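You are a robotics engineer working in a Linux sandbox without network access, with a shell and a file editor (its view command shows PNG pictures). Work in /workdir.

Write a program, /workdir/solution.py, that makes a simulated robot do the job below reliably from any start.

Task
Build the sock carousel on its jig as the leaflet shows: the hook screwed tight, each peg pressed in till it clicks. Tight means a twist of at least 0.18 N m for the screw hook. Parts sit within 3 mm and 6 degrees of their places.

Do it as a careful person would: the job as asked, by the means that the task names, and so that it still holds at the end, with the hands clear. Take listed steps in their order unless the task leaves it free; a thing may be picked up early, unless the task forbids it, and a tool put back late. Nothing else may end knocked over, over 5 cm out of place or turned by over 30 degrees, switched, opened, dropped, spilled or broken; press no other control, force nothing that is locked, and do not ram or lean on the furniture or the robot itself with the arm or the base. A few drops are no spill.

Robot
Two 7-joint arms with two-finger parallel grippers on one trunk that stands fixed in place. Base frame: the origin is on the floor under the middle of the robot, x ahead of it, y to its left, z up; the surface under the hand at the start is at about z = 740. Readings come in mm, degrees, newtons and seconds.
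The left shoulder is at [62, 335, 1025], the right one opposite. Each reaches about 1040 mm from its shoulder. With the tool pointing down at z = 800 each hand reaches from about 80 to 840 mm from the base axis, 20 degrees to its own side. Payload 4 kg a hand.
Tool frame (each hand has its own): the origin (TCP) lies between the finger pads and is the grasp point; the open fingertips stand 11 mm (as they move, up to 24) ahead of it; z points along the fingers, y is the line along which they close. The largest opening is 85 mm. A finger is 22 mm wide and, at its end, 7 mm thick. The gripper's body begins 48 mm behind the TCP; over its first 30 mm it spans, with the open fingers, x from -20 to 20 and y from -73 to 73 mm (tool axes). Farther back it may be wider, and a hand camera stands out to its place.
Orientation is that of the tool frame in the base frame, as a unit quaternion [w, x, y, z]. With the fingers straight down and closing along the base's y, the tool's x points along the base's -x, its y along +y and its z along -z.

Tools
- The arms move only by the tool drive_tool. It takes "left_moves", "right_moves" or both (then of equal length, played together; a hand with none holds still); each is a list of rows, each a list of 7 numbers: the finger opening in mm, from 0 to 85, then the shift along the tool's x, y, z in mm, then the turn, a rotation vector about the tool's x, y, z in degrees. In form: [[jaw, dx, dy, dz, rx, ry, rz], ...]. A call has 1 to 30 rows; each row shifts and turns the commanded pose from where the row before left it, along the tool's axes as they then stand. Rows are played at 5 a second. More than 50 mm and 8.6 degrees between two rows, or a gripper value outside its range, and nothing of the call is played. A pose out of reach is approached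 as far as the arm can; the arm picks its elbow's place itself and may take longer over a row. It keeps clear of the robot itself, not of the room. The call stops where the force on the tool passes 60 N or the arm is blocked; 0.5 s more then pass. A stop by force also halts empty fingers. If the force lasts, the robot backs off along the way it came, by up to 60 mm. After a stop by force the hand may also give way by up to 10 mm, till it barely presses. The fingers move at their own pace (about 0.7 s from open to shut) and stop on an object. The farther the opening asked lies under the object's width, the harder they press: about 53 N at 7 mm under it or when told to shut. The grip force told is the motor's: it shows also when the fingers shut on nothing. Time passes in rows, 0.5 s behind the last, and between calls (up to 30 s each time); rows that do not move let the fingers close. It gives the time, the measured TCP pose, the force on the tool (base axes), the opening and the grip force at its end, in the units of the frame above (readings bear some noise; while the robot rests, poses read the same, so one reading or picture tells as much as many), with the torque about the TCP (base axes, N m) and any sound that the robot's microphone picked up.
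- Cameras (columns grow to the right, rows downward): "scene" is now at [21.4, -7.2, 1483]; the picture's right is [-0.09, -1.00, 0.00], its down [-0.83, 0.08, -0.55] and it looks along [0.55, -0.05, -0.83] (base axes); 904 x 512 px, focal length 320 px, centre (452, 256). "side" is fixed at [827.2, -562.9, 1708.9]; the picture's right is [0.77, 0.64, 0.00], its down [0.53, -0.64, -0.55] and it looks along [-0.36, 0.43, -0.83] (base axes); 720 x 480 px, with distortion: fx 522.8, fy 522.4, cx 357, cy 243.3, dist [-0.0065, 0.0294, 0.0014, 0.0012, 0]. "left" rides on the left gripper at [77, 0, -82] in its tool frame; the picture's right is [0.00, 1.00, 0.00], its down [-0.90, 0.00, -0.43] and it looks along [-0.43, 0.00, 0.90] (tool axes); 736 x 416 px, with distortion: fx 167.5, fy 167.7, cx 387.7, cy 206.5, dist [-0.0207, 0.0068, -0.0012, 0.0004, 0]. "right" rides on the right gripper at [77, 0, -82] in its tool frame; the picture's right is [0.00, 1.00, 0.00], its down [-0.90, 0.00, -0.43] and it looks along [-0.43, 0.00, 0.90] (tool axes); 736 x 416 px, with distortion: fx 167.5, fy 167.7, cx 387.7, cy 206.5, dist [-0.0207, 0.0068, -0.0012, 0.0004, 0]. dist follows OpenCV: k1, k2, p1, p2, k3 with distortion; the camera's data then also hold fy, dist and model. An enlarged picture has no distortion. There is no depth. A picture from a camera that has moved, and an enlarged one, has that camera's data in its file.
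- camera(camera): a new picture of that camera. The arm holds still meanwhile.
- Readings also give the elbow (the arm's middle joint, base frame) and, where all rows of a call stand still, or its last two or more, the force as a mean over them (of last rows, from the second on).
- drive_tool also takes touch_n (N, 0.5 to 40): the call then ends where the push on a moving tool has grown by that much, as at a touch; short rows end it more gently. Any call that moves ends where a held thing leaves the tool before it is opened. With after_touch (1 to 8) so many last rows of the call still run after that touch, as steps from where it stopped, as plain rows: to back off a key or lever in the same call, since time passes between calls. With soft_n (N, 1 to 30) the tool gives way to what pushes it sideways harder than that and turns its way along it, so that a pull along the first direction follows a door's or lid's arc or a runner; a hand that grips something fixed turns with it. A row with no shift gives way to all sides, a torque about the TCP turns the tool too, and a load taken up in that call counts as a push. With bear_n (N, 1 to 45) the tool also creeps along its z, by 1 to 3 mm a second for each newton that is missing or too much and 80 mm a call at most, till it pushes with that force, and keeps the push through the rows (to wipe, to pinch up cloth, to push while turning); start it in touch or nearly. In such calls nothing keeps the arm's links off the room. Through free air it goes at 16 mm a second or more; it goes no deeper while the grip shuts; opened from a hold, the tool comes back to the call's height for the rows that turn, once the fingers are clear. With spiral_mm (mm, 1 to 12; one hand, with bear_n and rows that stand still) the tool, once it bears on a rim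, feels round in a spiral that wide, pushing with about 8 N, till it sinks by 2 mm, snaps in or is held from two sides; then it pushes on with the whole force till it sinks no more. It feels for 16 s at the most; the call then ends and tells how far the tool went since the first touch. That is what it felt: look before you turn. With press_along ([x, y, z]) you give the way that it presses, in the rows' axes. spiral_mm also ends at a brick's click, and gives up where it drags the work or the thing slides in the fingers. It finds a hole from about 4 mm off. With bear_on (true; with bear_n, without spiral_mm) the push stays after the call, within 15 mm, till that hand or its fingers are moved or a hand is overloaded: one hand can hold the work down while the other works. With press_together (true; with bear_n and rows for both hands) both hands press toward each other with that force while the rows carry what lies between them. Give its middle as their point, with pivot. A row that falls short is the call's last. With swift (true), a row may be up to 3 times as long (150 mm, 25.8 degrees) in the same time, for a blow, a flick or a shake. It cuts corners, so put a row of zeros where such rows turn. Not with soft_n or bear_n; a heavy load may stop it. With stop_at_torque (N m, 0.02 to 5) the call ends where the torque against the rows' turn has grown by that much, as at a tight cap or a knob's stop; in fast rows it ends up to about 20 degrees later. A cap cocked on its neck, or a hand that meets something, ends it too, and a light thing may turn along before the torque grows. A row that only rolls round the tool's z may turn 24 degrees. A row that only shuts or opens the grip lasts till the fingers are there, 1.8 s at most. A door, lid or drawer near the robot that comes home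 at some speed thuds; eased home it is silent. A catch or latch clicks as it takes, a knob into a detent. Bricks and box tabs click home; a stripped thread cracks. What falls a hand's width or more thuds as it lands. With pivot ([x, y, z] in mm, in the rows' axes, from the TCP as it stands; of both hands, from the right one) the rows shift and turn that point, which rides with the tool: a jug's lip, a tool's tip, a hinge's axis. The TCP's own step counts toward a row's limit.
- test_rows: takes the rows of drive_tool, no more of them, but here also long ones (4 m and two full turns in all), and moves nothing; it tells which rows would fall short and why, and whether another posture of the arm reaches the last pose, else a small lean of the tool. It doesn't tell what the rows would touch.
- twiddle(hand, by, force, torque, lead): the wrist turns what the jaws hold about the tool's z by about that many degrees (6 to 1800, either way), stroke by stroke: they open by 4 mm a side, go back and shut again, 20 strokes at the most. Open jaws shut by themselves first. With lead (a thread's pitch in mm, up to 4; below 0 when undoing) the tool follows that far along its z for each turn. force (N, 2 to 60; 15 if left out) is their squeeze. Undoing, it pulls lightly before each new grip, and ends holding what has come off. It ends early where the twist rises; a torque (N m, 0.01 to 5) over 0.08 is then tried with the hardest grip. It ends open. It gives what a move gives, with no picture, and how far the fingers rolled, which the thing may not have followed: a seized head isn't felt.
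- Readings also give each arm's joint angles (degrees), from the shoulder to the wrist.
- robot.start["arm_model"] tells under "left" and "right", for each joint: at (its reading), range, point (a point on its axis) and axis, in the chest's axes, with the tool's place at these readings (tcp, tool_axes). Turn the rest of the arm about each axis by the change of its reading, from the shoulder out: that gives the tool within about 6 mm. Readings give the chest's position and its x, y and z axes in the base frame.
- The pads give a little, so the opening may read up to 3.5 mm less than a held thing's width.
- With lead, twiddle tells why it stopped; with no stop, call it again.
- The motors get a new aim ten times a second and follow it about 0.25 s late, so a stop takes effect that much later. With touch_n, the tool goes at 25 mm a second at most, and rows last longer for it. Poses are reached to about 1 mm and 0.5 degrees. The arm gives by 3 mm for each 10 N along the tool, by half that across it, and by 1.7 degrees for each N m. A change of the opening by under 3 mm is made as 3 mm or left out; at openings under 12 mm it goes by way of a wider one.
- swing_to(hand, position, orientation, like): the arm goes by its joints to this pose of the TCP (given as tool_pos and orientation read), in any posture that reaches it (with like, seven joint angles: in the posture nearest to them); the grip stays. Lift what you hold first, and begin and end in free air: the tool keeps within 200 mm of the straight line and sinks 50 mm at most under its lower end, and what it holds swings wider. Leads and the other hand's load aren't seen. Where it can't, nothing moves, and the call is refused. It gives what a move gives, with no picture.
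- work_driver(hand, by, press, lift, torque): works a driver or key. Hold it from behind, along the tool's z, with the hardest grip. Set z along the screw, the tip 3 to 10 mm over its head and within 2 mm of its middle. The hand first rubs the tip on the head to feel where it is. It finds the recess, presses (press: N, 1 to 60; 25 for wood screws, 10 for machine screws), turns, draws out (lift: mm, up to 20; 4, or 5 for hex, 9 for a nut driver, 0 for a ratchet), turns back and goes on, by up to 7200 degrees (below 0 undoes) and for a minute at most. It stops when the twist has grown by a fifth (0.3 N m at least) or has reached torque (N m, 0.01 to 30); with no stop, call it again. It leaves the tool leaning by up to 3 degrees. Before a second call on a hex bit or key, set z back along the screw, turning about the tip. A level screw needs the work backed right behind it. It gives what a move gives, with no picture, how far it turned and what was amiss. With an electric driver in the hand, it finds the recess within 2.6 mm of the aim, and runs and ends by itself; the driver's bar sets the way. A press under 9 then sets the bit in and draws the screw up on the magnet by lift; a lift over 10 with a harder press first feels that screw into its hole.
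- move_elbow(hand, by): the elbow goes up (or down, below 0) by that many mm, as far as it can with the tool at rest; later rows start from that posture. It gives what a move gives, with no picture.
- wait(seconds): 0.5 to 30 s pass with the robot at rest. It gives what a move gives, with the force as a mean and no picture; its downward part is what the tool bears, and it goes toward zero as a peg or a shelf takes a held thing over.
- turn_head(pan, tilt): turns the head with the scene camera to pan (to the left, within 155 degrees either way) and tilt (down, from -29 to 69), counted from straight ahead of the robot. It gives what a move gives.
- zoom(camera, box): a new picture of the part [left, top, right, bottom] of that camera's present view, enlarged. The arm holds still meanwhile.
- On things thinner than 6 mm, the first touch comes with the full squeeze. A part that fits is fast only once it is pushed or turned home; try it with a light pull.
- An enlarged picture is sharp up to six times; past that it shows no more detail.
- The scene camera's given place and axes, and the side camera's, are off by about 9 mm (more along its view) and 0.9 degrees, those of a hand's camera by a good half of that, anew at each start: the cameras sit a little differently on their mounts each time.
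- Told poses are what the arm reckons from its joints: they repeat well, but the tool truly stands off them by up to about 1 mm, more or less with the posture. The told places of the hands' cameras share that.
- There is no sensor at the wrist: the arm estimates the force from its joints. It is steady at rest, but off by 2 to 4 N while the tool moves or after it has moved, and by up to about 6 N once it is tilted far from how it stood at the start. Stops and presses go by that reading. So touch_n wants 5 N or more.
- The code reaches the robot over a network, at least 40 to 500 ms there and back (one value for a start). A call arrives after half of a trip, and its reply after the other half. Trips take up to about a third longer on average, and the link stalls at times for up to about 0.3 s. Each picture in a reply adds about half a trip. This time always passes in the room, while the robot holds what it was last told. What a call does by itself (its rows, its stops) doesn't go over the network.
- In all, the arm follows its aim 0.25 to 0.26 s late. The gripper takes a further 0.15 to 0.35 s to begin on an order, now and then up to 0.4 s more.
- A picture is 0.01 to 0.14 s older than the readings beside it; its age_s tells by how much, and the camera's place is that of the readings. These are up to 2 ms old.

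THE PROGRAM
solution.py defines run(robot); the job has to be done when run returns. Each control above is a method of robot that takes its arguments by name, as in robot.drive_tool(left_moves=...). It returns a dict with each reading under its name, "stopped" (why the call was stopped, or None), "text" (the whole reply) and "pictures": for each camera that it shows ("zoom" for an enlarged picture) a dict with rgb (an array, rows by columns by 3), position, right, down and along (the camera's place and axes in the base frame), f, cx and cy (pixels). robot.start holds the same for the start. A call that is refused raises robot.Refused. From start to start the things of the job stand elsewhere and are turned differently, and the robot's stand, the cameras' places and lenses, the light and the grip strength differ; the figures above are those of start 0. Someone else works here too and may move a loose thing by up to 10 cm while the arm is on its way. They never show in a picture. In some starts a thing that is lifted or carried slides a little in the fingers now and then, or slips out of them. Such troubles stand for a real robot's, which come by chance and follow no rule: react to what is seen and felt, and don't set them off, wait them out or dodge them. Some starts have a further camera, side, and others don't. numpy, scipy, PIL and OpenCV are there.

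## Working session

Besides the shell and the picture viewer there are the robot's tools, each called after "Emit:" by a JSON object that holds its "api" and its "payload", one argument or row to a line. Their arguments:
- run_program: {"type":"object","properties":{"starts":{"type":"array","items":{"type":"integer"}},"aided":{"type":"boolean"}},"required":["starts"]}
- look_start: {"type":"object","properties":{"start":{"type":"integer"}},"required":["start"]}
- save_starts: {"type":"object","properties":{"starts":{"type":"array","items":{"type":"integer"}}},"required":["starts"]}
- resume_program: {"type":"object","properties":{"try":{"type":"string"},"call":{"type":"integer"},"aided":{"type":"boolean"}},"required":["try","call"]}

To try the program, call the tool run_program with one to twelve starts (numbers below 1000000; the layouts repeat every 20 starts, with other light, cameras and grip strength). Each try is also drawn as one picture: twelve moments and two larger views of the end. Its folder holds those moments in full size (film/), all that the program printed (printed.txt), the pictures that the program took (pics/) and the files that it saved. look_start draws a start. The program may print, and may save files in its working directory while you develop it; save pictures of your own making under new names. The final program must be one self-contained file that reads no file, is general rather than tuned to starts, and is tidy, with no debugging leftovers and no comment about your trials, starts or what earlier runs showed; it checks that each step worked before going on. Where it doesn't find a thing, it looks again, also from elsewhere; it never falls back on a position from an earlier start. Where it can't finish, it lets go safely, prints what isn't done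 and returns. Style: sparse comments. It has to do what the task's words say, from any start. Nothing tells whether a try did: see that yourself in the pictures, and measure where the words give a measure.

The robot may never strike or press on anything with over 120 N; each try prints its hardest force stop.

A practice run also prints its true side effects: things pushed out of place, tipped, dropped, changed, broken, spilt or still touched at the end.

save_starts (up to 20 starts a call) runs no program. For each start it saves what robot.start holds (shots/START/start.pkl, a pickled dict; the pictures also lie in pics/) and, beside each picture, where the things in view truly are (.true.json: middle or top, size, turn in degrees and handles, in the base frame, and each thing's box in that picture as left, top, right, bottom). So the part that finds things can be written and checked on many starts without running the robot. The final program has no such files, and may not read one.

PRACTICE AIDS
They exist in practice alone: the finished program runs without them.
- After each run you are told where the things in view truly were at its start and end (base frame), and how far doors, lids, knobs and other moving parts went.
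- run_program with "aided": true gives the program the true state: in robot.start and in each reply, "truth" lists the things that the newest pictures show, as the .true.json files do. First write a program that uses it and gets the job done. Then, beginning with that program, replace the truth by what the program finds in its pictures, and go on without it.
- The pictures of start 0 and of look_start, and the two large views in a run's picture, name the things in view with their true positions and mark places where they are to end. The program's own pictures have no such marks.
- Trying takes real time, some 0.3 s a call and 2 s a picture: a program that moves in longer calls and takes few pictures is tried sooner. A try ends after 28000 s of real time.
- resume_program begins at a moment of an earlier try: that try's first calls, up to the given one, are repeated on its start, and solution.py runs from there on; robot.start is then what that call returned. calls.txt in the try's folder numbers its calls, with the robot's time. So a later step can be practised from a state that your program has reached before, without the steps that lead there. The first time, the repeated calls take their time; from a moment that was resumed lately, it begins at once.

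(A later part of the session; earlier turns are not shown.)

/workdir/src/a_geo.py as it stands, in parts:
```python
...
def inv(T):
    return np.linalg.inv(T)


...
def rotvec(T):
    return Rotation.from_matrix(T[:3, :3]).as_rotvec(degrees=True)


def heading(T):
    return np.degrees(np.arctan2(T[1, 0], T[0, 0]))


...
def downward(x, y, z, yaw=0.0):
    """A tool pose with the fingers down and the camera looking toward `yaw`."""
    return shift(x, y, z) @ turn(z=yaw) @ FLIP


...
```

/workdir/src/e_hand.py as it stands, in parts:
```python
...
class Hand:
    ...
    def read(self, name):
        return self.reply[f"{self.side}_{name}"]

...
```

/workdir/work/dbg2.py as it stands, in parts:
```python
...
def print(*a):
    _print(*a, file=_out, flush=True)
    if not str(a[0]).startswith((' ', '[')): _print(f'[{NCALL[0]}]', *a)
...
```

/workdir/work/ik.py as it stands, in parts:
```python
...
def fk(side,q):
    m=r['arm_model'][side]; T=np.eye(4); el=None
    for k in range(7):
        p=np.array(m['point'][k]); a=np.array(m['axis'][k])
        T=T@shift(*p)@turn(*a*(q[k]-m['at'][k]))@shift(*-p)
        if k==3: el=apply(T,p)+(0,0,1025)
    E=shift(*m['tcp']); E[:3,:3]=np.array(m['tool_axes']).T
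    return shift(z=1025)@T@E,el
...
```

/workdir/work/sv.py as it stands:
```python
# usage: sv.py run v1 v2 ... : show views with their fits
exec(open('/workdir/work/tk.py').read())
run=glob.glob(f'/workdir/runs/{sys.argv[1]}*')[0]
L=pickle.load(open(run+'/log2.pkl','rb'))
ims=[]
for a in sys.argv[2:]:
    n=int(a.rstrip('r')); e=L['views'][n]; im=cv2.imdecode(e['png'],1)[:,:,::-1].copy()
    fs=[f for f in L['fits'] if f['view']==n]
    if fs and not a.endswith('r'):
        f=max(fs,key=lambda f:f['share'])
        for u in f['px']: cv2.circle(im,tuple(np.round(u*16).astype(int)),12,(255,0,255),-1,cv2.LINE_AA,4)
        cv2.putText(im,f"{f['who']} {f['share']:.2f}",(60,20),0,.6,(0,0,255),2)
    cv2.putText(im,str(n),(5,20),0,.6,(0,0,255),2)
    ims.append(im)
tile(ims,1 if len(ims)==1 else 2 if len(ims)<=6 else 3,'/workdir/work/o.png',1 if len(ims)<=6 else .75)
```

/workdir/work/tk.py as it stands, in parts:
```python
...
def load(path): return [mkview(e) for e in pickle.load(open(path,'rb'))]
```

```bash
cd /workdir && grep -v '^    v' runs/031_start5/trace.txt | cut -c1-230 | head -150
```

```text
[2] t2.2 survey 
[14] t16.1 calibrate right
   mount [-1.62  5.45  2.14] rv[ 0.19  0.31 -0.24] jig [-6.79  3.93 -1.09] rv[-0.19  0.06 -0.33]
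[37] t44.5 calibrate left
   mount [ 2.44 -1.47 -1.13] rv[0.31 0.61 0.52] jig [-6.7   3.36  0.1 ] rv[-0.08  0.12 -0.4 ]
    [('arm', [280.0, 423.0, 740.0], 0), ('arm', [422.0, 304.0, 740.0], 0), ('arm', [538.0, 432.0, 740.0], 0), ('hook', [519.0, -133.0, 754.0], 96), ('arm', [392.0, 432.0, 740.0], 0), ('cover', [622.0, -228.0, 740.0], 0), ('hub', [
[63] t83.8 pick left hub 
      [68] t93.3 left [258.5 -78.7 823.3] F[-1.4, 0.7, -1.3] gap 47 heard None  stopped in row 4 (left hand): the held thing left the tool; the commanded pose is now the measured one
Looking again: the hub isn't in the left hand.
[71] t98.7 survey 
    [('arm', [423.0, 304.0, 740.0], 0), ('arm', [280.0, 423.0, 740.0], 0), ('hook', [520.0, -133.0, 754.0], 96), ('arm', [539.0, 433.0, 740.0], 0), ('arm', [393.0, 432.0, 740.0], 0), ('cover', [625.0, -229.0, 740.0], 0), ('hub', [
[88] t125.6 pick left hub 
    gap 58.0 lean 0 posture [469.  42.  14.] j [42.4, -5.8] elbow [146.1, 99.9, 1366.9]
[93] t135.1 insert left hub#0 
      [102] t148.6 left [362.3 150.2 833.4] F[-0.3, -1.1, -0.2] gap 58 heard None  stopped in row 9 (left hand): the force on the tool changed by as much as was asked; the commanded pose now lies on the row's line, as far along as
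    miss [ 0.19 -0.32  0.37] F [-0.3 -1.1 -0.2] posture [372.  33.  31.] j [35.5, -9.9] elbow [187.8, 191.2, 1401.0]
[108] t154.4 pick left arm 
    gap 20.0 lean 0 posture [353.  31.   1.] j [33.1, 22.3] elbow [233.3, 256.9, 1402.0]
[113] t162.5 insert left arm#1 
      [120] t171.2 left [404.6 192.1 848.9] F[-0.4, 0.6, 0.6] gap 20 heard None  stopped in row 12 (left hand): the force on the tool changed by as much as was asked; the commanded pose now lies on the row's line, as far along as 
    miss [-0.34  0.    1.53] F [-0.4  0.6  0.6] posture [393.  38.  68.] j [42.6, -37.6] elbow [192.0, 170.0, 1391.0]
[126] t177.1 pick left arm 
    gap 20.0 lean 9 posture [510.  50.  70.] j [62.9, -38.8] elbow [365.9, 295.0, 1312.1]
[131] t184.7 insert left arm#2 
      [138] t195.5 left [309.4 203.  850.3] F[-1.6, 0.7, 0.4] gap 20 heard None  stopped in row 12 (left hand): the force on the tool changed by as much as was asked; the commanded pose now lies on the row's line, as far along as 
    miss [-0.43  0.17  0.33] F [-1.6  0.7  0.4] posture [353.  43. -14.] j [42.6, 24.1] elbow [176.0, 225.9, 1415.9]
[144] t203.1 pick left arm 
    gap 20.0 lean 0 posture [360.  31.  73.] j [39.4, -33.2] elbow [274.1, 266.0, 1382.1]
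[149] t210.8 insert left arm#4 
      [158] t226.3 left [417.2  94.9 849.2] F[-1.7, 1.1, 1.3] gap 20 heard None  stopped in row 12 (left hand): the force on the tool changed by as much as was asked; the commanded pose now lies on the row's line, as far along as 
    miss [ 0.14 -0.49  1.66] F [-1.7  1.1  1.3] posture [448.  43. -12.] j [43.5, 23.0] elbow [219.0, 186.1, 1387.0]
[164] t232.6 pick left arm 
    gap 20.0 lean 9 posture [298.  32. -39.] j [31.8, 55.4] elbow [218.2, 308.1, 1414.0]
[169] t240.4 insert left arm#3 
      [176] t251.0 left [295.3  81.7 850.7] F[-1.0, 0.5, 1.9] gap 20 heard None  stopped in row 12 (left hand): the force on the tool changed by as much as was asked; the commanded pose now lies on the row's line, as far along as 
    miss [ 0.41  0.52 -0.09] F [-1.   0.5  1.9] posture [374.  38. -75.] j [37.9, 69.4] elbow [161.0, 200.9, 1412.0]
[184] t263.8 pick right cover 
    gap 58.0 lean 0 posture [582.  56. -91.] j [57.0, -80.3] elbow [361.0, -235.2, 1303.1]
[189] t273.2 insert right cover#5 
      [198] t293.4 right [364.5 149.6 855.7] F[-0.8, 0.3, 2.5] gap 58 heard None  stopped in row 20 (right hand): the force on the tool changed by as much as was asked; the commanded pose now lies on the row's line, as far along a
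    miss [0.46 0.08 0.81] F [-0.8  0.3  2.5] posture [587.  60. 108.] j [66.1, 84.8] elbow [326.0, -138.0, 1288.1]
[206] t309.5 pick left hook 
    gap 26.8 lean 0 posture [666.  71. -98.] j [70.5, 94.5] elbow [336.9, 99.1, 1241.0]
[211] t317.8 pass_on left hook#6
[226] t343.2 insert right hook#6 
      TRUTH [237] right screw hook in hand [ 0.29 -0.04 26.92] -> [ 3.81 -0.41 24.71] at [360.0, 149.0, 893.0] tilt 1 gap 6.8
      [237] t365.2 right [364.4 149.9 917.6] F[-1.5, 1.3, 2.9] gap 7 heard None  stopped in row 10 (right hand): the force on the tool changed by as much as was asked; the commanded pose now lies on the row's line, as far along as
    miss [-0.45  0.31  7.19] F [-1.5  1.3  2.9] posture [612.  71. 128.] j [72.8, 113.4] elbow [285.0, -134.0, 1321.9]
[237] t365.2 screw right hook#6
      twist 222 [364.9 150.7 917.1] F[-1.8 -0.3 12. ] Tz -0.08 j7 -64.4 gap 7.2 elbow [95.0, 5.1, 1277.0]
      twist 180 [364.2 150.6 909.8] F[0.4 2.1 3.2] Tz 0.01 j7 -112.8 gap 6.8 elbow [298.1, -139.0, 1315.1]
      twist 180 [364.1 150.  909.1] F[0.  3.6 0.6] Tz -0.07 j7 -117.5 gap 6.8 elbow [322.1, -150.9, 1300.9]
      twist 180 [364.3 150.5 908.7] F[0.3 1.8 1.5] Tz -0.15 j7 -119.0 gap 6.8 elbow [328.9, -152.1, 1294.8]
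      twist 180 [364.2 150.4 908. ] F[0.3 2.6 1.5] Tz 0.01 j7 -119.6 gap 6.8 elbow [332.0, -151.8, 1291.9]
      twist 180 [364.4 150.3 906.7] F[ 1.6  3.3 -0.7] Tz 0.13 j7 -117.8 gap 6.8 elbow [326.1, -151.1, 1297.0]
      twist 180 [363.8 150.1 906.3] F[0.8 2.1 3.1] Tz -0.03 j7 -119.6 gap 6.8 elbow [331.2, -152.0, 1292.9]
      twist 180 [364.2 150.4 905.8] F[0.7 2.7 1.8] Tz -0.03 j7 -117.3 gap 6.8 elbow [323.1, -150.0, 1300.0]
      twist 180 [363.9 150.1 904.7] F[-0.1  1.6  0.5] Tz -0.04 j7 -118.9 gap 6.8 elbow [329.9, -151.9, 1294.1]
      twist 180 [364.  150.4 904.2] F[0.6 1.8 2.2] Tz 0.01 j7 -117.2 gap 6.8 elbow [321.0, -147.9, 1300.0]
      twist 180 [364.2 150.2 903.6] F[0.  3.1 0.6] Tz -0.02 j7 -118.3 gap 6.8 elbow [327.0, -150.8, 1296.0]
      [283] t495.3 right [363.1 150.  902.9] F[-2.1, 0.7, -0.1] gap 7 heard None  stopped in row 14 (right hand): the torque grew by the amount asked; the commanded pose is now the measured one
      twist 180 [363.1 150.  902.9] F[-2.1  0.7 -0.1] Tz -0.24 j7 -94.2 gap 6.8 elbow [343.0, -155.2, 1281.9]
      twist 4 [363.5 150.1 902.5] F[ 0.  -1.6 -0.9] Tz 0.05 j7 -30.1 gap 6.8 elbow [398.0, -161.9, 1210.9]
      twist 40 [362.6 150.9 902.3] F[-3.7 -4.4 12.8] Tz -0.07 j7 -59.7 gap 6.8 elbow [343.0, -156.0, 1283.0]
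      twist 4 [362.8 150.9 902.2] F[-3.  -3.2 12.9] Tz -0.05 j7 -63.1 gap 6.8 elbow [340.9, -154.8, 1283.9]
      twist 4 [362.8 151.1 902.2] F[-3.7 -4.6 15.3] Tz -0.02 j7 -66.7 gap 6.8 elbow [337.8, -153.1, 1286.0]
      twist 4 [362.7 151.  902.1] F[-4.3 -3.7 14.2] Tz -0.04 j7 -70.1 gap 6.8 elbow [335.9, -153.0, 1288.8]
      twist 4 [362.6 151.  902.1] F[-4.3 -3.8 12.4] Tz -0.02 j7 -73.5 gap 6.8 elbow [332.9, -153.0, 1290.9]
      twist 4 [362.6 151.  902.1] F[-3.8 -2.6 12.8] Tz -0.01 j7 -77.0 gap 6.8 elbow [331.0, -151.9, 1293.0]
      twist 4 [362.7 151.1 902.1] F[-4.4 -2.7 12.6] Tz 0.06 j7 -80.6 gap 6.8 elbow [329.2, -151.1, 1294.8]
      twist 4 [362.6 151.1 902. ] F[-4.6 -5.1 12.6] Tz 0.14 j7 -84.0 gap 6.8 elbow [326.1, -150.0, 1297.0]
      twist 4 [362.4 151.1 902. ] F[-2.6 -3.1 11.3] Tz 0.13 j7 -87.6 gap 6.8 elbow [323.1, -148.9, 1298.8]
      twist 4 [362.6 151.1 902. ] F[-4.4 -4.4 12.6] Tz 0.23 j7 -90.7 gap 6.8 elbow [321.2, -148.0, 1300.2]
      twist 4 [362.6 151.2 902. ] F[-5.2 -3.5 14. ] Tz 0.26 j7 -94.9 gap 7.2 elbow [322.1, -148.9, 1299.9]
      twist 4 [362.5 151.1 901.9] F[-2.5 -3.4 12. ] Tz 0.31 j7 -98.5 gap 7.2 elbow [319.2, -148.0, 1303.0]
      twist 4 [362.6 151.3 902. ] F[-2.4 -4.  11.5] Tz 0.37 j7 -101.5 gap 7.2 elbow [316.0, -147.1, 1303.9]
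      twist 4 [362.6 151.3 901.9] F[-3.5 -3.5 11.9] Tz 0.4 j7 -105.1 gap 7.2 elbow [313.9, -146.2, 1305.0]
      twist 4 [362.6 151.4 901.9] F[-2.4 -3.6 12. ] Tz 0.49 j7 -108.1 gap 7.2 elbow [311.0, -145.0, 1307.0]
      twist 4 [362.7 151.3 901.9] F[-2.9 -5.  12.4] Tz 0.59 j7 -111.5 gap 7.2 elbow [308.9, -144.0, 1308.9]
      twist 4 [362.7 151.3 901.9] F[-2.8 -3.4 11.3] Tz 0.63 j7 -114.9 gap 7.2 elbow [306.0, -142.9, 1309.9]
      twist 4 [362.8 151.2 901.9] F[-3.4 -3.8 11.2] Tz 0.65 j7 -118.2 gap 7.6 elbow [304.0, -142.1, 1311.9]
      twist 4 [362.9 151.1 901.9] F[-3.3 -3.2 11.5] Tz 0.73 j7 -122.3 gap 7.6 elbow [303.9, -142.0, 1310.8]
    elbow [287.7, -149.1, 1328.9]
[331] t549.3 pick left red peg 
    gap 14.0 lean 0 posture [659.  78. -14.] j [77.6, 10.6] elbow [242.1, 69.1, 1301.1]
[336] t558.8 insert left red peg#7 
    miss [-0.1  -0.33 -0.21] F [-1.1 -1.1  2.5] posture [415.  42.  64.] j [43.2, -51.3] elbow [219.1, 237.9, 1402.9]
[351] t581.5 pick right red peg 
    gap 14.0 lean 0 posture [442.  53. -96.] j [53.2, -98.4] elbow [198.1, -303.9, 1420.8]
[356] t590.1 insert right red peg#8 
      TRUTH [359] right red hanging peg in hand [-0.18  0.18 51.9 ] -> [-0.17  0.31 54.9 ] at [299.0, 213.0, 883.0] tilt 0 gap 14.0
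    miss [-0.3   0.29  2.41] F [-2.2 -1.5  4.8] posture [620.  66.  70.] j [75.7, 44.4] elbow [317.1, -87.0, 1253.0]
[373] t625.2 pick left red peg 
    gap 14.0 lean 0 posture [612.  70. -17.] j [70.1, 12.3] elbow [231.2, 109.1, 1339.1]
[378] t633.1 insert left red peg#10 
    miss [-0.62  0.45  0.07] F [-1.4  0.   2.6] posture [465.  47. -12.] j [46.6, 11.4] elbow [241.9, 221.1, 1387.9]
[392] t653.9 pick left red peg 
    gap 14.0 lean 0 posture [569.  65. -18.] j [64.7, 13.1] elbow [220.0, 143.0, 1365.9]
[397] t662.5 insert left red peg#9 
      [405] t679.1 left [299.   86.8 862.2] F[-0.6, -0.2, -0.4] gap 14 heard None  stopped in row 29 (left hand): the force on the tool changed by as much as was asked; the commanded pose now lies on the row's line, as far along a
    miss [ 0.01 -0.17  1.6 ] F [-0.6 -0.2 -0.4] posture [375.  39.  90.] j [38.9, -80.3] elbow [147.2, 206.9, 1418.0]
[408] t681.7 press 
      [418] t693.6 left [426.5 213.6 871.6] F[-2.6, 0.7, 19.9] gap 0 heard snap  None
[420] t696.5 press 
      [438] t719.7 right [299.5 214.2 871.9] F[-2.1, -3.4, 27.7] gap 0 heard snap  None
[440] t723.1 press 
      [458] t747.2 left [427.8  86.6 871.6] F[-5.0, 3.6, 33.4] gap 0 heard snap  None
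[460] t750.6 press 
      [474] t767.2 left [300.3  86.4 871.5] F[-4.5, 3.9, 36.6] gap 0 heard snap  None
[479] t774.9 pick left yellow peg 
    gap 14.0 lean 0 posture [632.  73. -22.] j [72.8, 20.1] elbow [248.9, 105.1, 1326.0]
[484] t782.9 insert left yellow peg#11 
      [493] t802.3 left [464.2 250.6 863.2] F[-0.9, -1.5, 1.4] gap 14 heard None  stopped in row 29 (left hand): the force on the tool changed by as much as was asked; the commanded pose now lies on the row's line, as far along as
    miss [ 0.63 -0.16  2.4 ] F [-0.9 -1.5  1.4] posture [435.  43.  57.] j [45.0, -40.2] elbow [239.0, 237.0, 1394.0]
[501] t811.0 pick right yellow peg 
    gap 14.0 lean 0 posture [440.  53. -89.] j [53.3, -89.2] elbow [195.1, -312.0, 1423.1]
[506] t818.8 insert right yellow peg#12 
      [515] t840.2 right [262.5 251.1 864.6] F[-2.9, 0.2, 1.7] gap 14 heard None  stopped in row 29 (right hand): the force on the tool changed by as much as was asked; the commanded pose now lies on the row's line, as far along a
      TRUTH [521] right yellow hanging peg in hand [-0.14 -0.2  52.  ] -> [-0.57 -0.21 56.21] at [264.0, 251.0, 869.0] tilt 0 gap 14.0
      [524] t859.7 right [262.7 251.2 868.3] F[-0.6, 0.7, 1.3] gap 14 heard None  stopped in row 29 (right hand): the force on the tool changed by as much as was asked; the commanded pose now lies on the row's line, as far along a
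      [533] t879.5 right [263.4 251.1 868.2] F[-3.7, -0.2, 0.1] gap 14 heard None  stopped in row 29 (right hand): the force on the tool changed by as much as was asked; the commanded pose now lies on the row's line, as far along 
      [540] t894.6 right [262.7 250.2 868.4] F[-1.9, 1.6, 1.8] gap 14 heard None  stopped in row 29 (right hand): the force on the tool changed by as much as was asked; the commanded pose now lies on the row's line, as far along a
      [546] t907.4 right [262.8 250.  868.2] F[-1.9, 0.8, 0.4] gap 14 heard None  stopped in row 29 (right hand): the force on the tool changed by as much as was asked; the commanded pose now lies on the row's line, as far along a
Looking again: the yellow peg doesn't go in.
[555] t926.9 survey 
    [] ['y', 'y']
[564] t935.7 insert right yellow peg#12 
      [573] t955.6 right [262.7 249.8 869.7] F[-1.8, 1.1, 2.2] gap 14 heard None  stopped in row 29 (right hand): the force on the tool changed by as much as was asked; the commanded pose now lies on the row's line, as far along a
      TRUTH [574] right yellow hanging peg in hand [-0.57 -0.21 56.21] -> [ -0.41   1.44 128.39] at [264.0, 250.0, 812.0] tilt 0 gap 0.0
      [574] t958.6 right [263.4 249.5 940.4] F[-0.2, -0.1, 0.1] gap 0 heard None  stopped in row 12 (right hand): the held thing left the tool; the commanded pose is now the measured one
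Looking again: the yellow peg isn't in the right hand.
[577] t963.4 survey 
    [] ['y', 'y']
[615] t1013.6 pick right yellow peg 
    gap 14.0 lean 0 posture [388.  50.  90.] j [52.8, 69.0] elbow [176.9, -405.9, 1422.1]
[620] t1022.2 insert right yellow peg#12 
      [631] t1039.7 right [263.9 250.5 936.3] F[0.0, -0.7, 2.6] gap 14 heard snap  stopped in row 4 (right hand): the force on the tool changed by as much as was asked; the commanded pose now lies on the row's line, as far along a
      [641] t1054.1 right [263.9 249.3 936.4] F[0.2, -0.3, 1.7] gap 14 heard None  stopped in row 4 (right hand): the force on the tool changed by as much as was asked; the commanded pose now lies on the row's line, as far along a
      [650] t1066.5 right [262.8 249.5 936.3] F[-1.3, 0.2, 2.4] gap 14 heard None  stopped in row 4 (right hand): the force on the tool changed by as much as was asked; the commanded pose now lies on the row's line, as far along a
      [660] t1081.2 right [263.7 251.5 936.4] F[-1.3, 0.0, 2.4] gap 14 heard None  stopped in row 4 (right hand): the force on the tool changed by as much as was asked; the commanded pose now lies on the row's line, as far along a
      [669] t1093.4 right [262.7 251.6 936.3] F[-0.7, -1.2, 3.4] gap 14 heard None  stopped in row 4 (right hand): the force on the tool changed by as much as was asked; the commanded pose now lies on the row's line, as far along 
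      [678] t1105.7 right [264.6 249.4 936. ] F[-1.6, -1.1, 3.9] gap 14 heard None  stopped in row 4 (right hand): the force on the tool changed by as much as was asked; the commanded pose now lies on the row's line, as far along 
Looking again: the yellow peg doesn't go in.
[680] t1107.4 survey 
    [] ['y']
[713] t1150.8 insert right yellow peg#12 
      TRUTH [717] right yellow hanging peg in hand [ 0.55  0.21 50.5 ] -> [-1.13 -2.49 54.07] at [261.0, 243.0, 880.0] tilt 6 gap 14.4
      TRUTH [720] right yellow hanging peg in hand [-1.13 -2.49 54.07] -> [-1.35 -7.62 54.61] at [261.0, 248.0, 883.0] tilt 10 gap 14.8
      TRUTH [721] right yellow hanging peg in hand [-1.35 -7.62 54.61] -> [ -1.25 -10.03  55.31] at [260.0, 247.0, 872.0] tilt 13 gap 14.8
      TRUTH [722] right yellow hanging peg in hand [ -1.25 -10.03  55.31] -> [ 21.04 -13.19  81.07] at [245.0, 266.0, 851.0] tilt 137 gap 0.0
```

```bash
cd /workdir && cat work/ik.py; python - <<'E'
exec(open('work/tk.py').read())
W=pickle.load(open('work/worlds.pkl','rb'))
for s,(j,r,l,p) in W.items(): print(s,'jig',j[:2,3].round(),round(heading(j)),'rest',r[:2,3].round(),round(heading(r)),'leaf',l[:2,3].round(),round(heading(l)))
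E
grep -h -o 'heard [^ ]*\( [a-z]*\)\?' runs/031*/trace.txt | sort | uniq -c; grep -h -A3 'insert .* hook' runs/031*/trace.txt | grep -c . ; for f in runs/031*/trace.txt; do grep -v '^    v' $f | grep -B1 'screw ' | grep miss | cut -c1-60; done
```

```text
exec(open('/workdir/work/tk.py').read())
from scipy.optimize import least_squares
r=pickle.load(open('/workdir/shots/0/start.pkl','rb'))
def fk(side,q):
    m=r['arm_model'][side]; T=np.eye(4); el=None
    for k in range(7):
        p=np.array(m['point'][k]); a=np.array(m['axis'][k])
        T=T@shift(*p)@turn(*a*(q[k]-m['at'][k]))@shift(*-p)
        if k==3: el=apply(T,p)+(0,0,1025)
    E=shift(*m['tcp']); E[:3,:3]=np.array(m['tool_axes']).T
    return shift(z=1025)@T@E,el
if __name__=='__main__':
  for side,sg in (('left',1),('right',-1)):
    G=downward(360,470*sg,1040,180+30*sg)
    for j1 in (-40,-60,-80):
        s=least_squares(lambda q:np.r_[(fk(side,q)[0]-G)[:3,3],rotvec(inv(G)@fk(side,q)[0]),q[0]-j1],[j1,20,-30,90,10,70,0])
        print(side,s.x.round(),fk(side,s.x)[1].round(),round(s.cost,2))
0 jig [512.  58.] 45 rest [ 451. -257.] 93 leaf [756.  51.] 11
1 jig [418.   5.] 45 rest [ 513. -278.] 100 leaf [725.  90.] -9
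2 jig [362. -46.] 45 rest [ 376. -368.] 95 leaf [ 666. -117.] 7
3 jig [416.  50.] 45 rest [ 471. -229.] 91 leaf [680. -35.] 3
4 jig [409.  11.] 45 rest [ 410. -250.] 78 leaf [697. -60.] -11
5 jig [370. 152.] 46 rest [ 390. -174.] 104 leaf [685. 174.] 11
6 jig [510.  58.] 45 rest [ 492. -248.] 88 leaf [790. 133.] 3
7 jig [364. 104.] 45 rest [ 387. -252.] 85 leaf [669. 130.] -4
8 jig [409.   3.] 45 rest [ 366. -322.] 65 leaf [682.  12.] 2
9 jig [457.  55.] 45 rest [ 402. -220.] 105 leaf [752.  85.] -1
10 jig [366.  90.] 45 rest [ 326. -210.] 88 leaf [618. 180.] -4
11 jig [465.   4.] 45 rest [ 529. -252.] 87 leaf [779.   3.] 2
12 jig [415. 150.] 45 rest [ 373. -155.] 82 leaf [712. 223.] 12
13 jig [463. -54.] 45 rest [ 428. -365.] 86 leaf [767.  -2.] -2
14 jig [511.  55.] 45 rest [ 522. -209.] 102 leaf [807.  48.] 3
15 jig [410.  -1.] 45 rest [ 475. -286.] 73 leaf [714.   6.] 8
16 jig [510.  46.] 45 rest [ 514. -307.] 91 leaf [810.  26.] 5
17 jig [369.  -4.] 45 rest [ 446. -353.] 119 leaf [681.  -3.] 5
18 jig [613. 105.] 45 rest [ 610. -260.] 90 leaf [882.  64.] -2
19 jig [459.  -3.] 45 rest [ 482. -359.] 104 leaf [745. -70.] -4
     91 heard None 
     51 heard snap 
34
    miss [0.04 0.2  9.44] F [-0.7 -0.5  0.8] posture [531.  
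    miss [-0.18 -0.49  9.4 ] F [ 0.5 -1.9  0.8] posture [531
    miss [ 0.55 -0.53  8.83] F [-0.9 -2.   1.6] posture [499
    miss [-0.45  0.31  7.19] F [-1.5  1.3  2.9] posture [612
    miss [ 0.13  0.21 10.79] F [ 0.1 -1.3  0.1] posture [630
    miss [-0.02  0.19  9.17] F [ 1.1 -0.3  0.2] posture [572
    miss [ 0.41 -0.33 10.18] F [-2.7  0.4  2.2] posture [528
```

```bash
cd /workdir && grep -v '^    v' runs/031_start7/trace.txt | grep -v twist | cut -c1-330 | tail -45; grep -n 'sight' runs/031_start1/trace.txt | head -20
```

```text
    [] ['y', 'y']
[569] t913.9 insert right yellow peg#12 
      [579] t936.8 right [262.  199.5 863.2] F[0.2, -0.1, 0.6] gap 14 heard None  stopped in row 29 (right hand): the force on the tool changed by as much as was asked; the commanded pose now lies on the row's line, as far along as the tool got
      [585] t949.6 right [261.5 199.9 863.2] F[-0.5, 0.6, 1.3] gap 14 heard None  stopped in row 29 (right hand): the force on the tool changed by as much as was asked; the commanded pose now lies on the row's line, as far along as the tool got
      [591] t962.1 right [262.5 199.5 863. ] F[-0.2, -0.1, 0.8] gap 14 heard None  stopped in row 29 (right hand): the force on the tool changed by as much as was asked; the commanded pose now lies on the row's line, as far along as the tool got
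      [603] t987.7 right [261.9 199.4 863.2] F[0.0, 0.8, 1.4] gap 14 heard None  stopped in row 29 (right hand): the force on the tool changed by as much as was asked; the commanded pose now lies on the row's line, as far along as the tool got
      [609] t1000.8 right [261.1 200.2 863.4] F[-1.0, 0.3, 1.9] gap 14 heard None  stopped in row 29 (right hand): the force on the tool changed by as much as was asked; the commanded pose now lies on the row's line, as far along as the tool got
Looking again: the yellow peg doesn't go in.
[611] t1005.1 survey 
    [] ['y', 'y']
[623] t1017.8 insert right yellow peg#12 
    miss [-0.28  0.15  1.55] F [-0.3 -1.   3.6] posture [589.  61.  62.] j [65.1, 41.9] elbow [263.0, -86.9, 1302.2]
[645] t1061.3 pick right yellow peg 
    gap 14.1 lean 0 posture [426.  52.  69.] j [52.8, 58.8] elbow [196.1, -347.0, 1423.0]
[650] t1069.2 insert right yellow peg#14 
    miss [0.45 0.08 1.5 ] F [-0.7 -0.5  3.5] posture [542.  55. -88.] j [54.4, -86.1] elbow [262.9, -164.0, 1354.1]
[666] t1097.9 pick left yellow peg 
    gap 14.1 lean 9 posture [706.  81. -37.] j [83.9, 44.9] elbow [171.1, -19.1, 1232.0]
[671] t1105.8 insert left yellow peg#13 
    miss [0.66 0.11 0.99] F [-2.2  1.8  2.3] posture [408.  41. -90.] j [47.4, 116.6] elbow [111.1, 142.0, 1398.1]
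[683] t1125.3 press 
      [702] t1152.8 left [463.3 199.6 871.7] F[-7.0, -0.2, 29.4] gap 0 heard snap  None
      [707] t1158.0 right [262.2   1.8 871.7] F[-0.9, -2.2, 20.4] gap 0 heard snap  None
[709] t1161.0 press 
      TEST left hand would fall short: row 22, 24, 25 (row 22: the arm would meet the other arm; short by 19.0 mm and 0.0 degrees; another posture of the arm reaches the last pose)
Looking again: the yellow peg can't be pressed that way.
[718] t1173.8 survey 
      TEST right hand would fall short: row 1, 2, 3, 4, 5, 6, 7, 8, 9 (row 1: the arm would meet the other arm; short by 5.0 mm and 1.0 degrees; another posture of the arm reaches the last pose)
    [] []
[725] t1181.6 press 
      TEST left hand would fall short: row 21, 22, 23 (row 21: the arm would meet the other arm; short by 20.0 mm and 0.0 degrees; another posture of the arm reaches the last pose)
Looking again: the yellow peg can't be pressed that way.
[734] t1199.1 survey 
      TEST right hand would fall short: row 2, 3, 4, 5, 6, 7, 8, 9 (row 2: the arm would meet the other arm; short by 42.0 mm and 5.0 degrees; another posture of the arm reaches the last pose)
    [] []
[741] t1206.7 press 
Looking again: the yellow peg can't be pressed that way.
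[749] t1223.9 survey 
      TEST right hand would fall short: row 1, 2, 3, 4, 5, 6, 7, 8, 9 (row 1: the arm would meet the other arm; short by 9.0 mm and 1.0 degrees; another posture of the arm reaches the last pose)
    [] []
[756] t1231.5 press 
      TEST left hand would fall short: row 13, 14, 15, 16, 21, 22, 23, 24, 25 (row 13: joint 3, 6 at its end (1 is at the shoulder); short by 26.0 mm and 4.0 degrees; no clear posture reaches the last pose from here; it does with the tool turned by [-11.0, -11.0, 0.0] de
Looking again: the yellow peg can't be pressed that way.
Stopped: too much went wrong. Not done: yellow peg, yellow peg
real 1485s robot 1248.2 calls 764 views 144
7:    v18 sight [ 1.52 -0.83  0.  ] rv[ 0.    0.   -0.08] 0.83 x 0.88
8:    v18 sight [ 1.15 -1.28  0.  ] rv[ 0.    0.   -2.88] 0.49 x 0.63
9:    v18 sight [ 0.57 -1.64  0.  ] rv[ 0.    0.   -0.27] 0.47 x 0.54
10:    v18 sight [-0.09 -1.73  0.  ] rv[0.   0.   3.51] 0.52 x 0.59
12:    v19 sight [0.07 0.01 0.  ] rv[0.   0.   0.05] 0.80 x 0.86
13:    v19 sight [0.08 0.01 0.  ] rv[ 0.    0.   -0.85] 0.51 x 0.59
14:    v19 sight [ 0.07 -0.02  0.  ] rv[ 0.    0.   -0.01] 0.49 x 0.57
15:    v19 sight [ 0.04 -0.04  0.  ] rv[0.   0.   3.09] 0.54 x 0.62
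23:    v23 sight [ 0.58 -0.38  0.  ] rv[ 0.    0.   -0.01] 0.91 x 0.93
24:    v23 sight [-1.11  0.39  0.  ] rv[ 0.    0.   -0.01] 0.63 x 0.58
26:    v24 sight [0.27 0.18 0.  ] rv[0.   0.   0.04] 0.89 x 0.87
27:    v24 sight [-0.28 -0.15  0.  ] rv[0.   0.   0.02] 0.68 x 0.52
34:    v28 sight [-0.34  0.77  0.  ] rv[0.   0.   0.01] 0.92 x 0.96
35:    v28 sight [ 0.24 -0.76  0.  ] rv[ 0.    0.   -0.01] 0.64 x 0.57
37:    v29 sight [0.16 0.21 0.  ] rv[ 0.  0. -0.] 0.94 x 0.95
38:    v29 sight [-0.23 -0.22  0.  ] rv[ 0.    0.   -0.04] 0.71 x 0.54
45:    v33 sight [-0.66 -1.54  0.  ] rv[ 0.    0.   -0.03] 0.92 x 0.94
46:    v33 sight [0.32 1.54 0.  ] rv[ 0.    0.   -0.03] 0.66 x 0.60
48:    v34 sight [-0.2  -0.17  0.  ] rv[ 0.    0.   -0.01] 0.87 x 0.90
49:    v34 sight [-0.06  0.14  0.  ] rv[ 0.    0.   -0.07] 0.64 x 0.53
```

```bash
cd /workdir && python - <<'E'
__name__='x'
exec(open('work/ik.py').read())
for side,sg in (('left',1),('right',-1)):
    G=downward(430,480*sg,1020,180+30*sg)
    for j1 in (0,-20,-40,-60):
        s=least_squares(lambda q:np.r_[(fk(side,q)[0]-G)[:3,3],rotvec(inv(G)@fk(side,q)[0]),q[0]-j1],[j1,20,-30,90,10,70,0])
        print(side,s.x.round(),fk(side,s.x)[1].round(),round(s.cost,2))
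for k in range(20):
    r=pickle.load(open(f'shots/{k}/start.pkl','rb'))
    print(k,[ (np.round(r[s+'_tool_pos']).tolist(),np.round(r[s+'_joint angles'][:3]).tolist()) for s in('left','right')])
E
python work/sv.py 031_start1 23r 24r 28r 18r
```

```text
left [-0. 15. 29. 96. -7. 71.  0.] [ 170.  336. 1431.] 0.0
left [-20.  14.   3.  95.  -1.  71.  -7.] [ 154.  370. 1433.] 0.0
left [-40.  16. -23.  95.   6.  71. -14.] [ 142.  406. 1431.] 0.0
left [-60.  22. -53.  94.  18.  73. -26.] [ 129.  465. 1418.] 0.0
right [-0. 15. 29. 96. -7. 71.  0.] [ 170. -336. 1431.] 0.0
right [-20.  14.   3.  95.  -1.  71.  -7.] [ 154. -370. 1433.] 0.0
right [-40.  16. -23.  95.   6.  71. -14.] [ 142. -406. 1431.] 0.0
right [-60.  22. -53.  94.  18.  73. -26.] [ 129. -465. 1418.] 0.0
0 [([540.0, 62.0, 1085.0], [20.0, 36.0, -21.0]), ([437.0, -323.0, 1049.0], [-52.0, 38.0, -92.0])]
1 [([447.0, 107.0, 1114.0], [13.0, 20.0, -26.0]), ([470.0, -385.0, 1072.0], [35.0, 20.0, 60.0])]
2 [([544.0, -2.0, 1067.0], [31.0, 41.0, -10.0]), ([411.0, -473.0, 1108.0], [22.0, 12.0, 56.0])]
3 [([447.0, 107.0, 1055.0], [13.0, 21.0, -24.0]), ([477.0, -261.0, 1035.0], [-34.0, 33.0, -72.0])]
4 [([534.0, 103.0, 1018.0], [9.0, 34.0, -31.0]), ([427.0, -337.0, 1093.0], [120.0, -38.0, 76.0])]
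5 [([424.0, 177.0, 1072.0], [-1.0, 14.0, -31.0]), ([412.0, -204.0, 1099.0], [-28.0, 17.0, -64.0])]
6 [([518.0, 162.0, 1033.0], [-4.0, 31.0, -41.0]), ([501.0, -377.0, 1038.0], [30.0, 25.0, 56.0])]
7 [([526.0, 134.0, 1028.0], [0.0, 34.0, -41.0]), ([465.0, -282.0, 1065.0], [-41.0, 33.0, -80.0])]
8 [([543.0, 24.0, 1093.0], [29.0, 39.0, -8.0]), ([547.0, -547.0, 1031.0], [-2.0, 35.0, 43.0])]
9 [([541.0, 46.0, 1088.0], [22.0, 37.0, -21.0]), ([534.0, -426.0, 1034.0], [26.0, 36.0, 70.0])]
10 [([452.0, 84.0, 1119.0], [20.0, 22.0, -19.0]), ([518.0, -481.0, 1041.0], [12.0, 30.0, 52.0])]
11 [([443.0, 124.0, 1115.0], [12.0, 18.0, -24.0]), ([448.0, -308.0, 1117.0], [-46.0, 26.0, -79.0])]
12 [([418.0, 191.0, 1099.0], [-7.0, 13.0, -36.0]), ([520.0, -156.0, 1017.0], [-1.0, 31.0, -37.0])]
13 [([538.0, 72.0, 1055.0], [14.0, 36.0, -30.0]), ([454.0, -396.0, 1087.0], [35.0, 17.0, 61.0])]
14 [([436.0, 148.0, 1110.0], [6.0, 16.0, -27.0]), ([467.0, -278.0, 1092.0], [-39.0, 34.0, -83.0])]
15 [([446.0, 114.0, 1097.0], [9.0, 20.0, -31.0]), ([433.0, -328.0, 1116.0], [121.0, -33.0, 82.0])]
16 [([543.0, 15.0, 1079.0], [30.0, 39.0, -8.0]), ([432.0, -331.0, 1073.0], [121.0, -40.0, 78.0])]
17 [([376.0, -2.0, 1016.0], [45.0, 22.0, -2.0]), ([484.0, -428.0, 1079.0], [31.0, 27.0, 71.0])]
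18 [([373.0, 48.0, 1053.0], [27.0, 17.0, -20.0]), ([478.0, -259.0, 1054.0], [-34.0, 34.0, -75.0])]
19 [([541.0, -48.0, 1065.0], [39.0, 46.0, 4.0]), ([419.0, -503.0, 1125.0], [12.0, 14.0, 51.0])]
```

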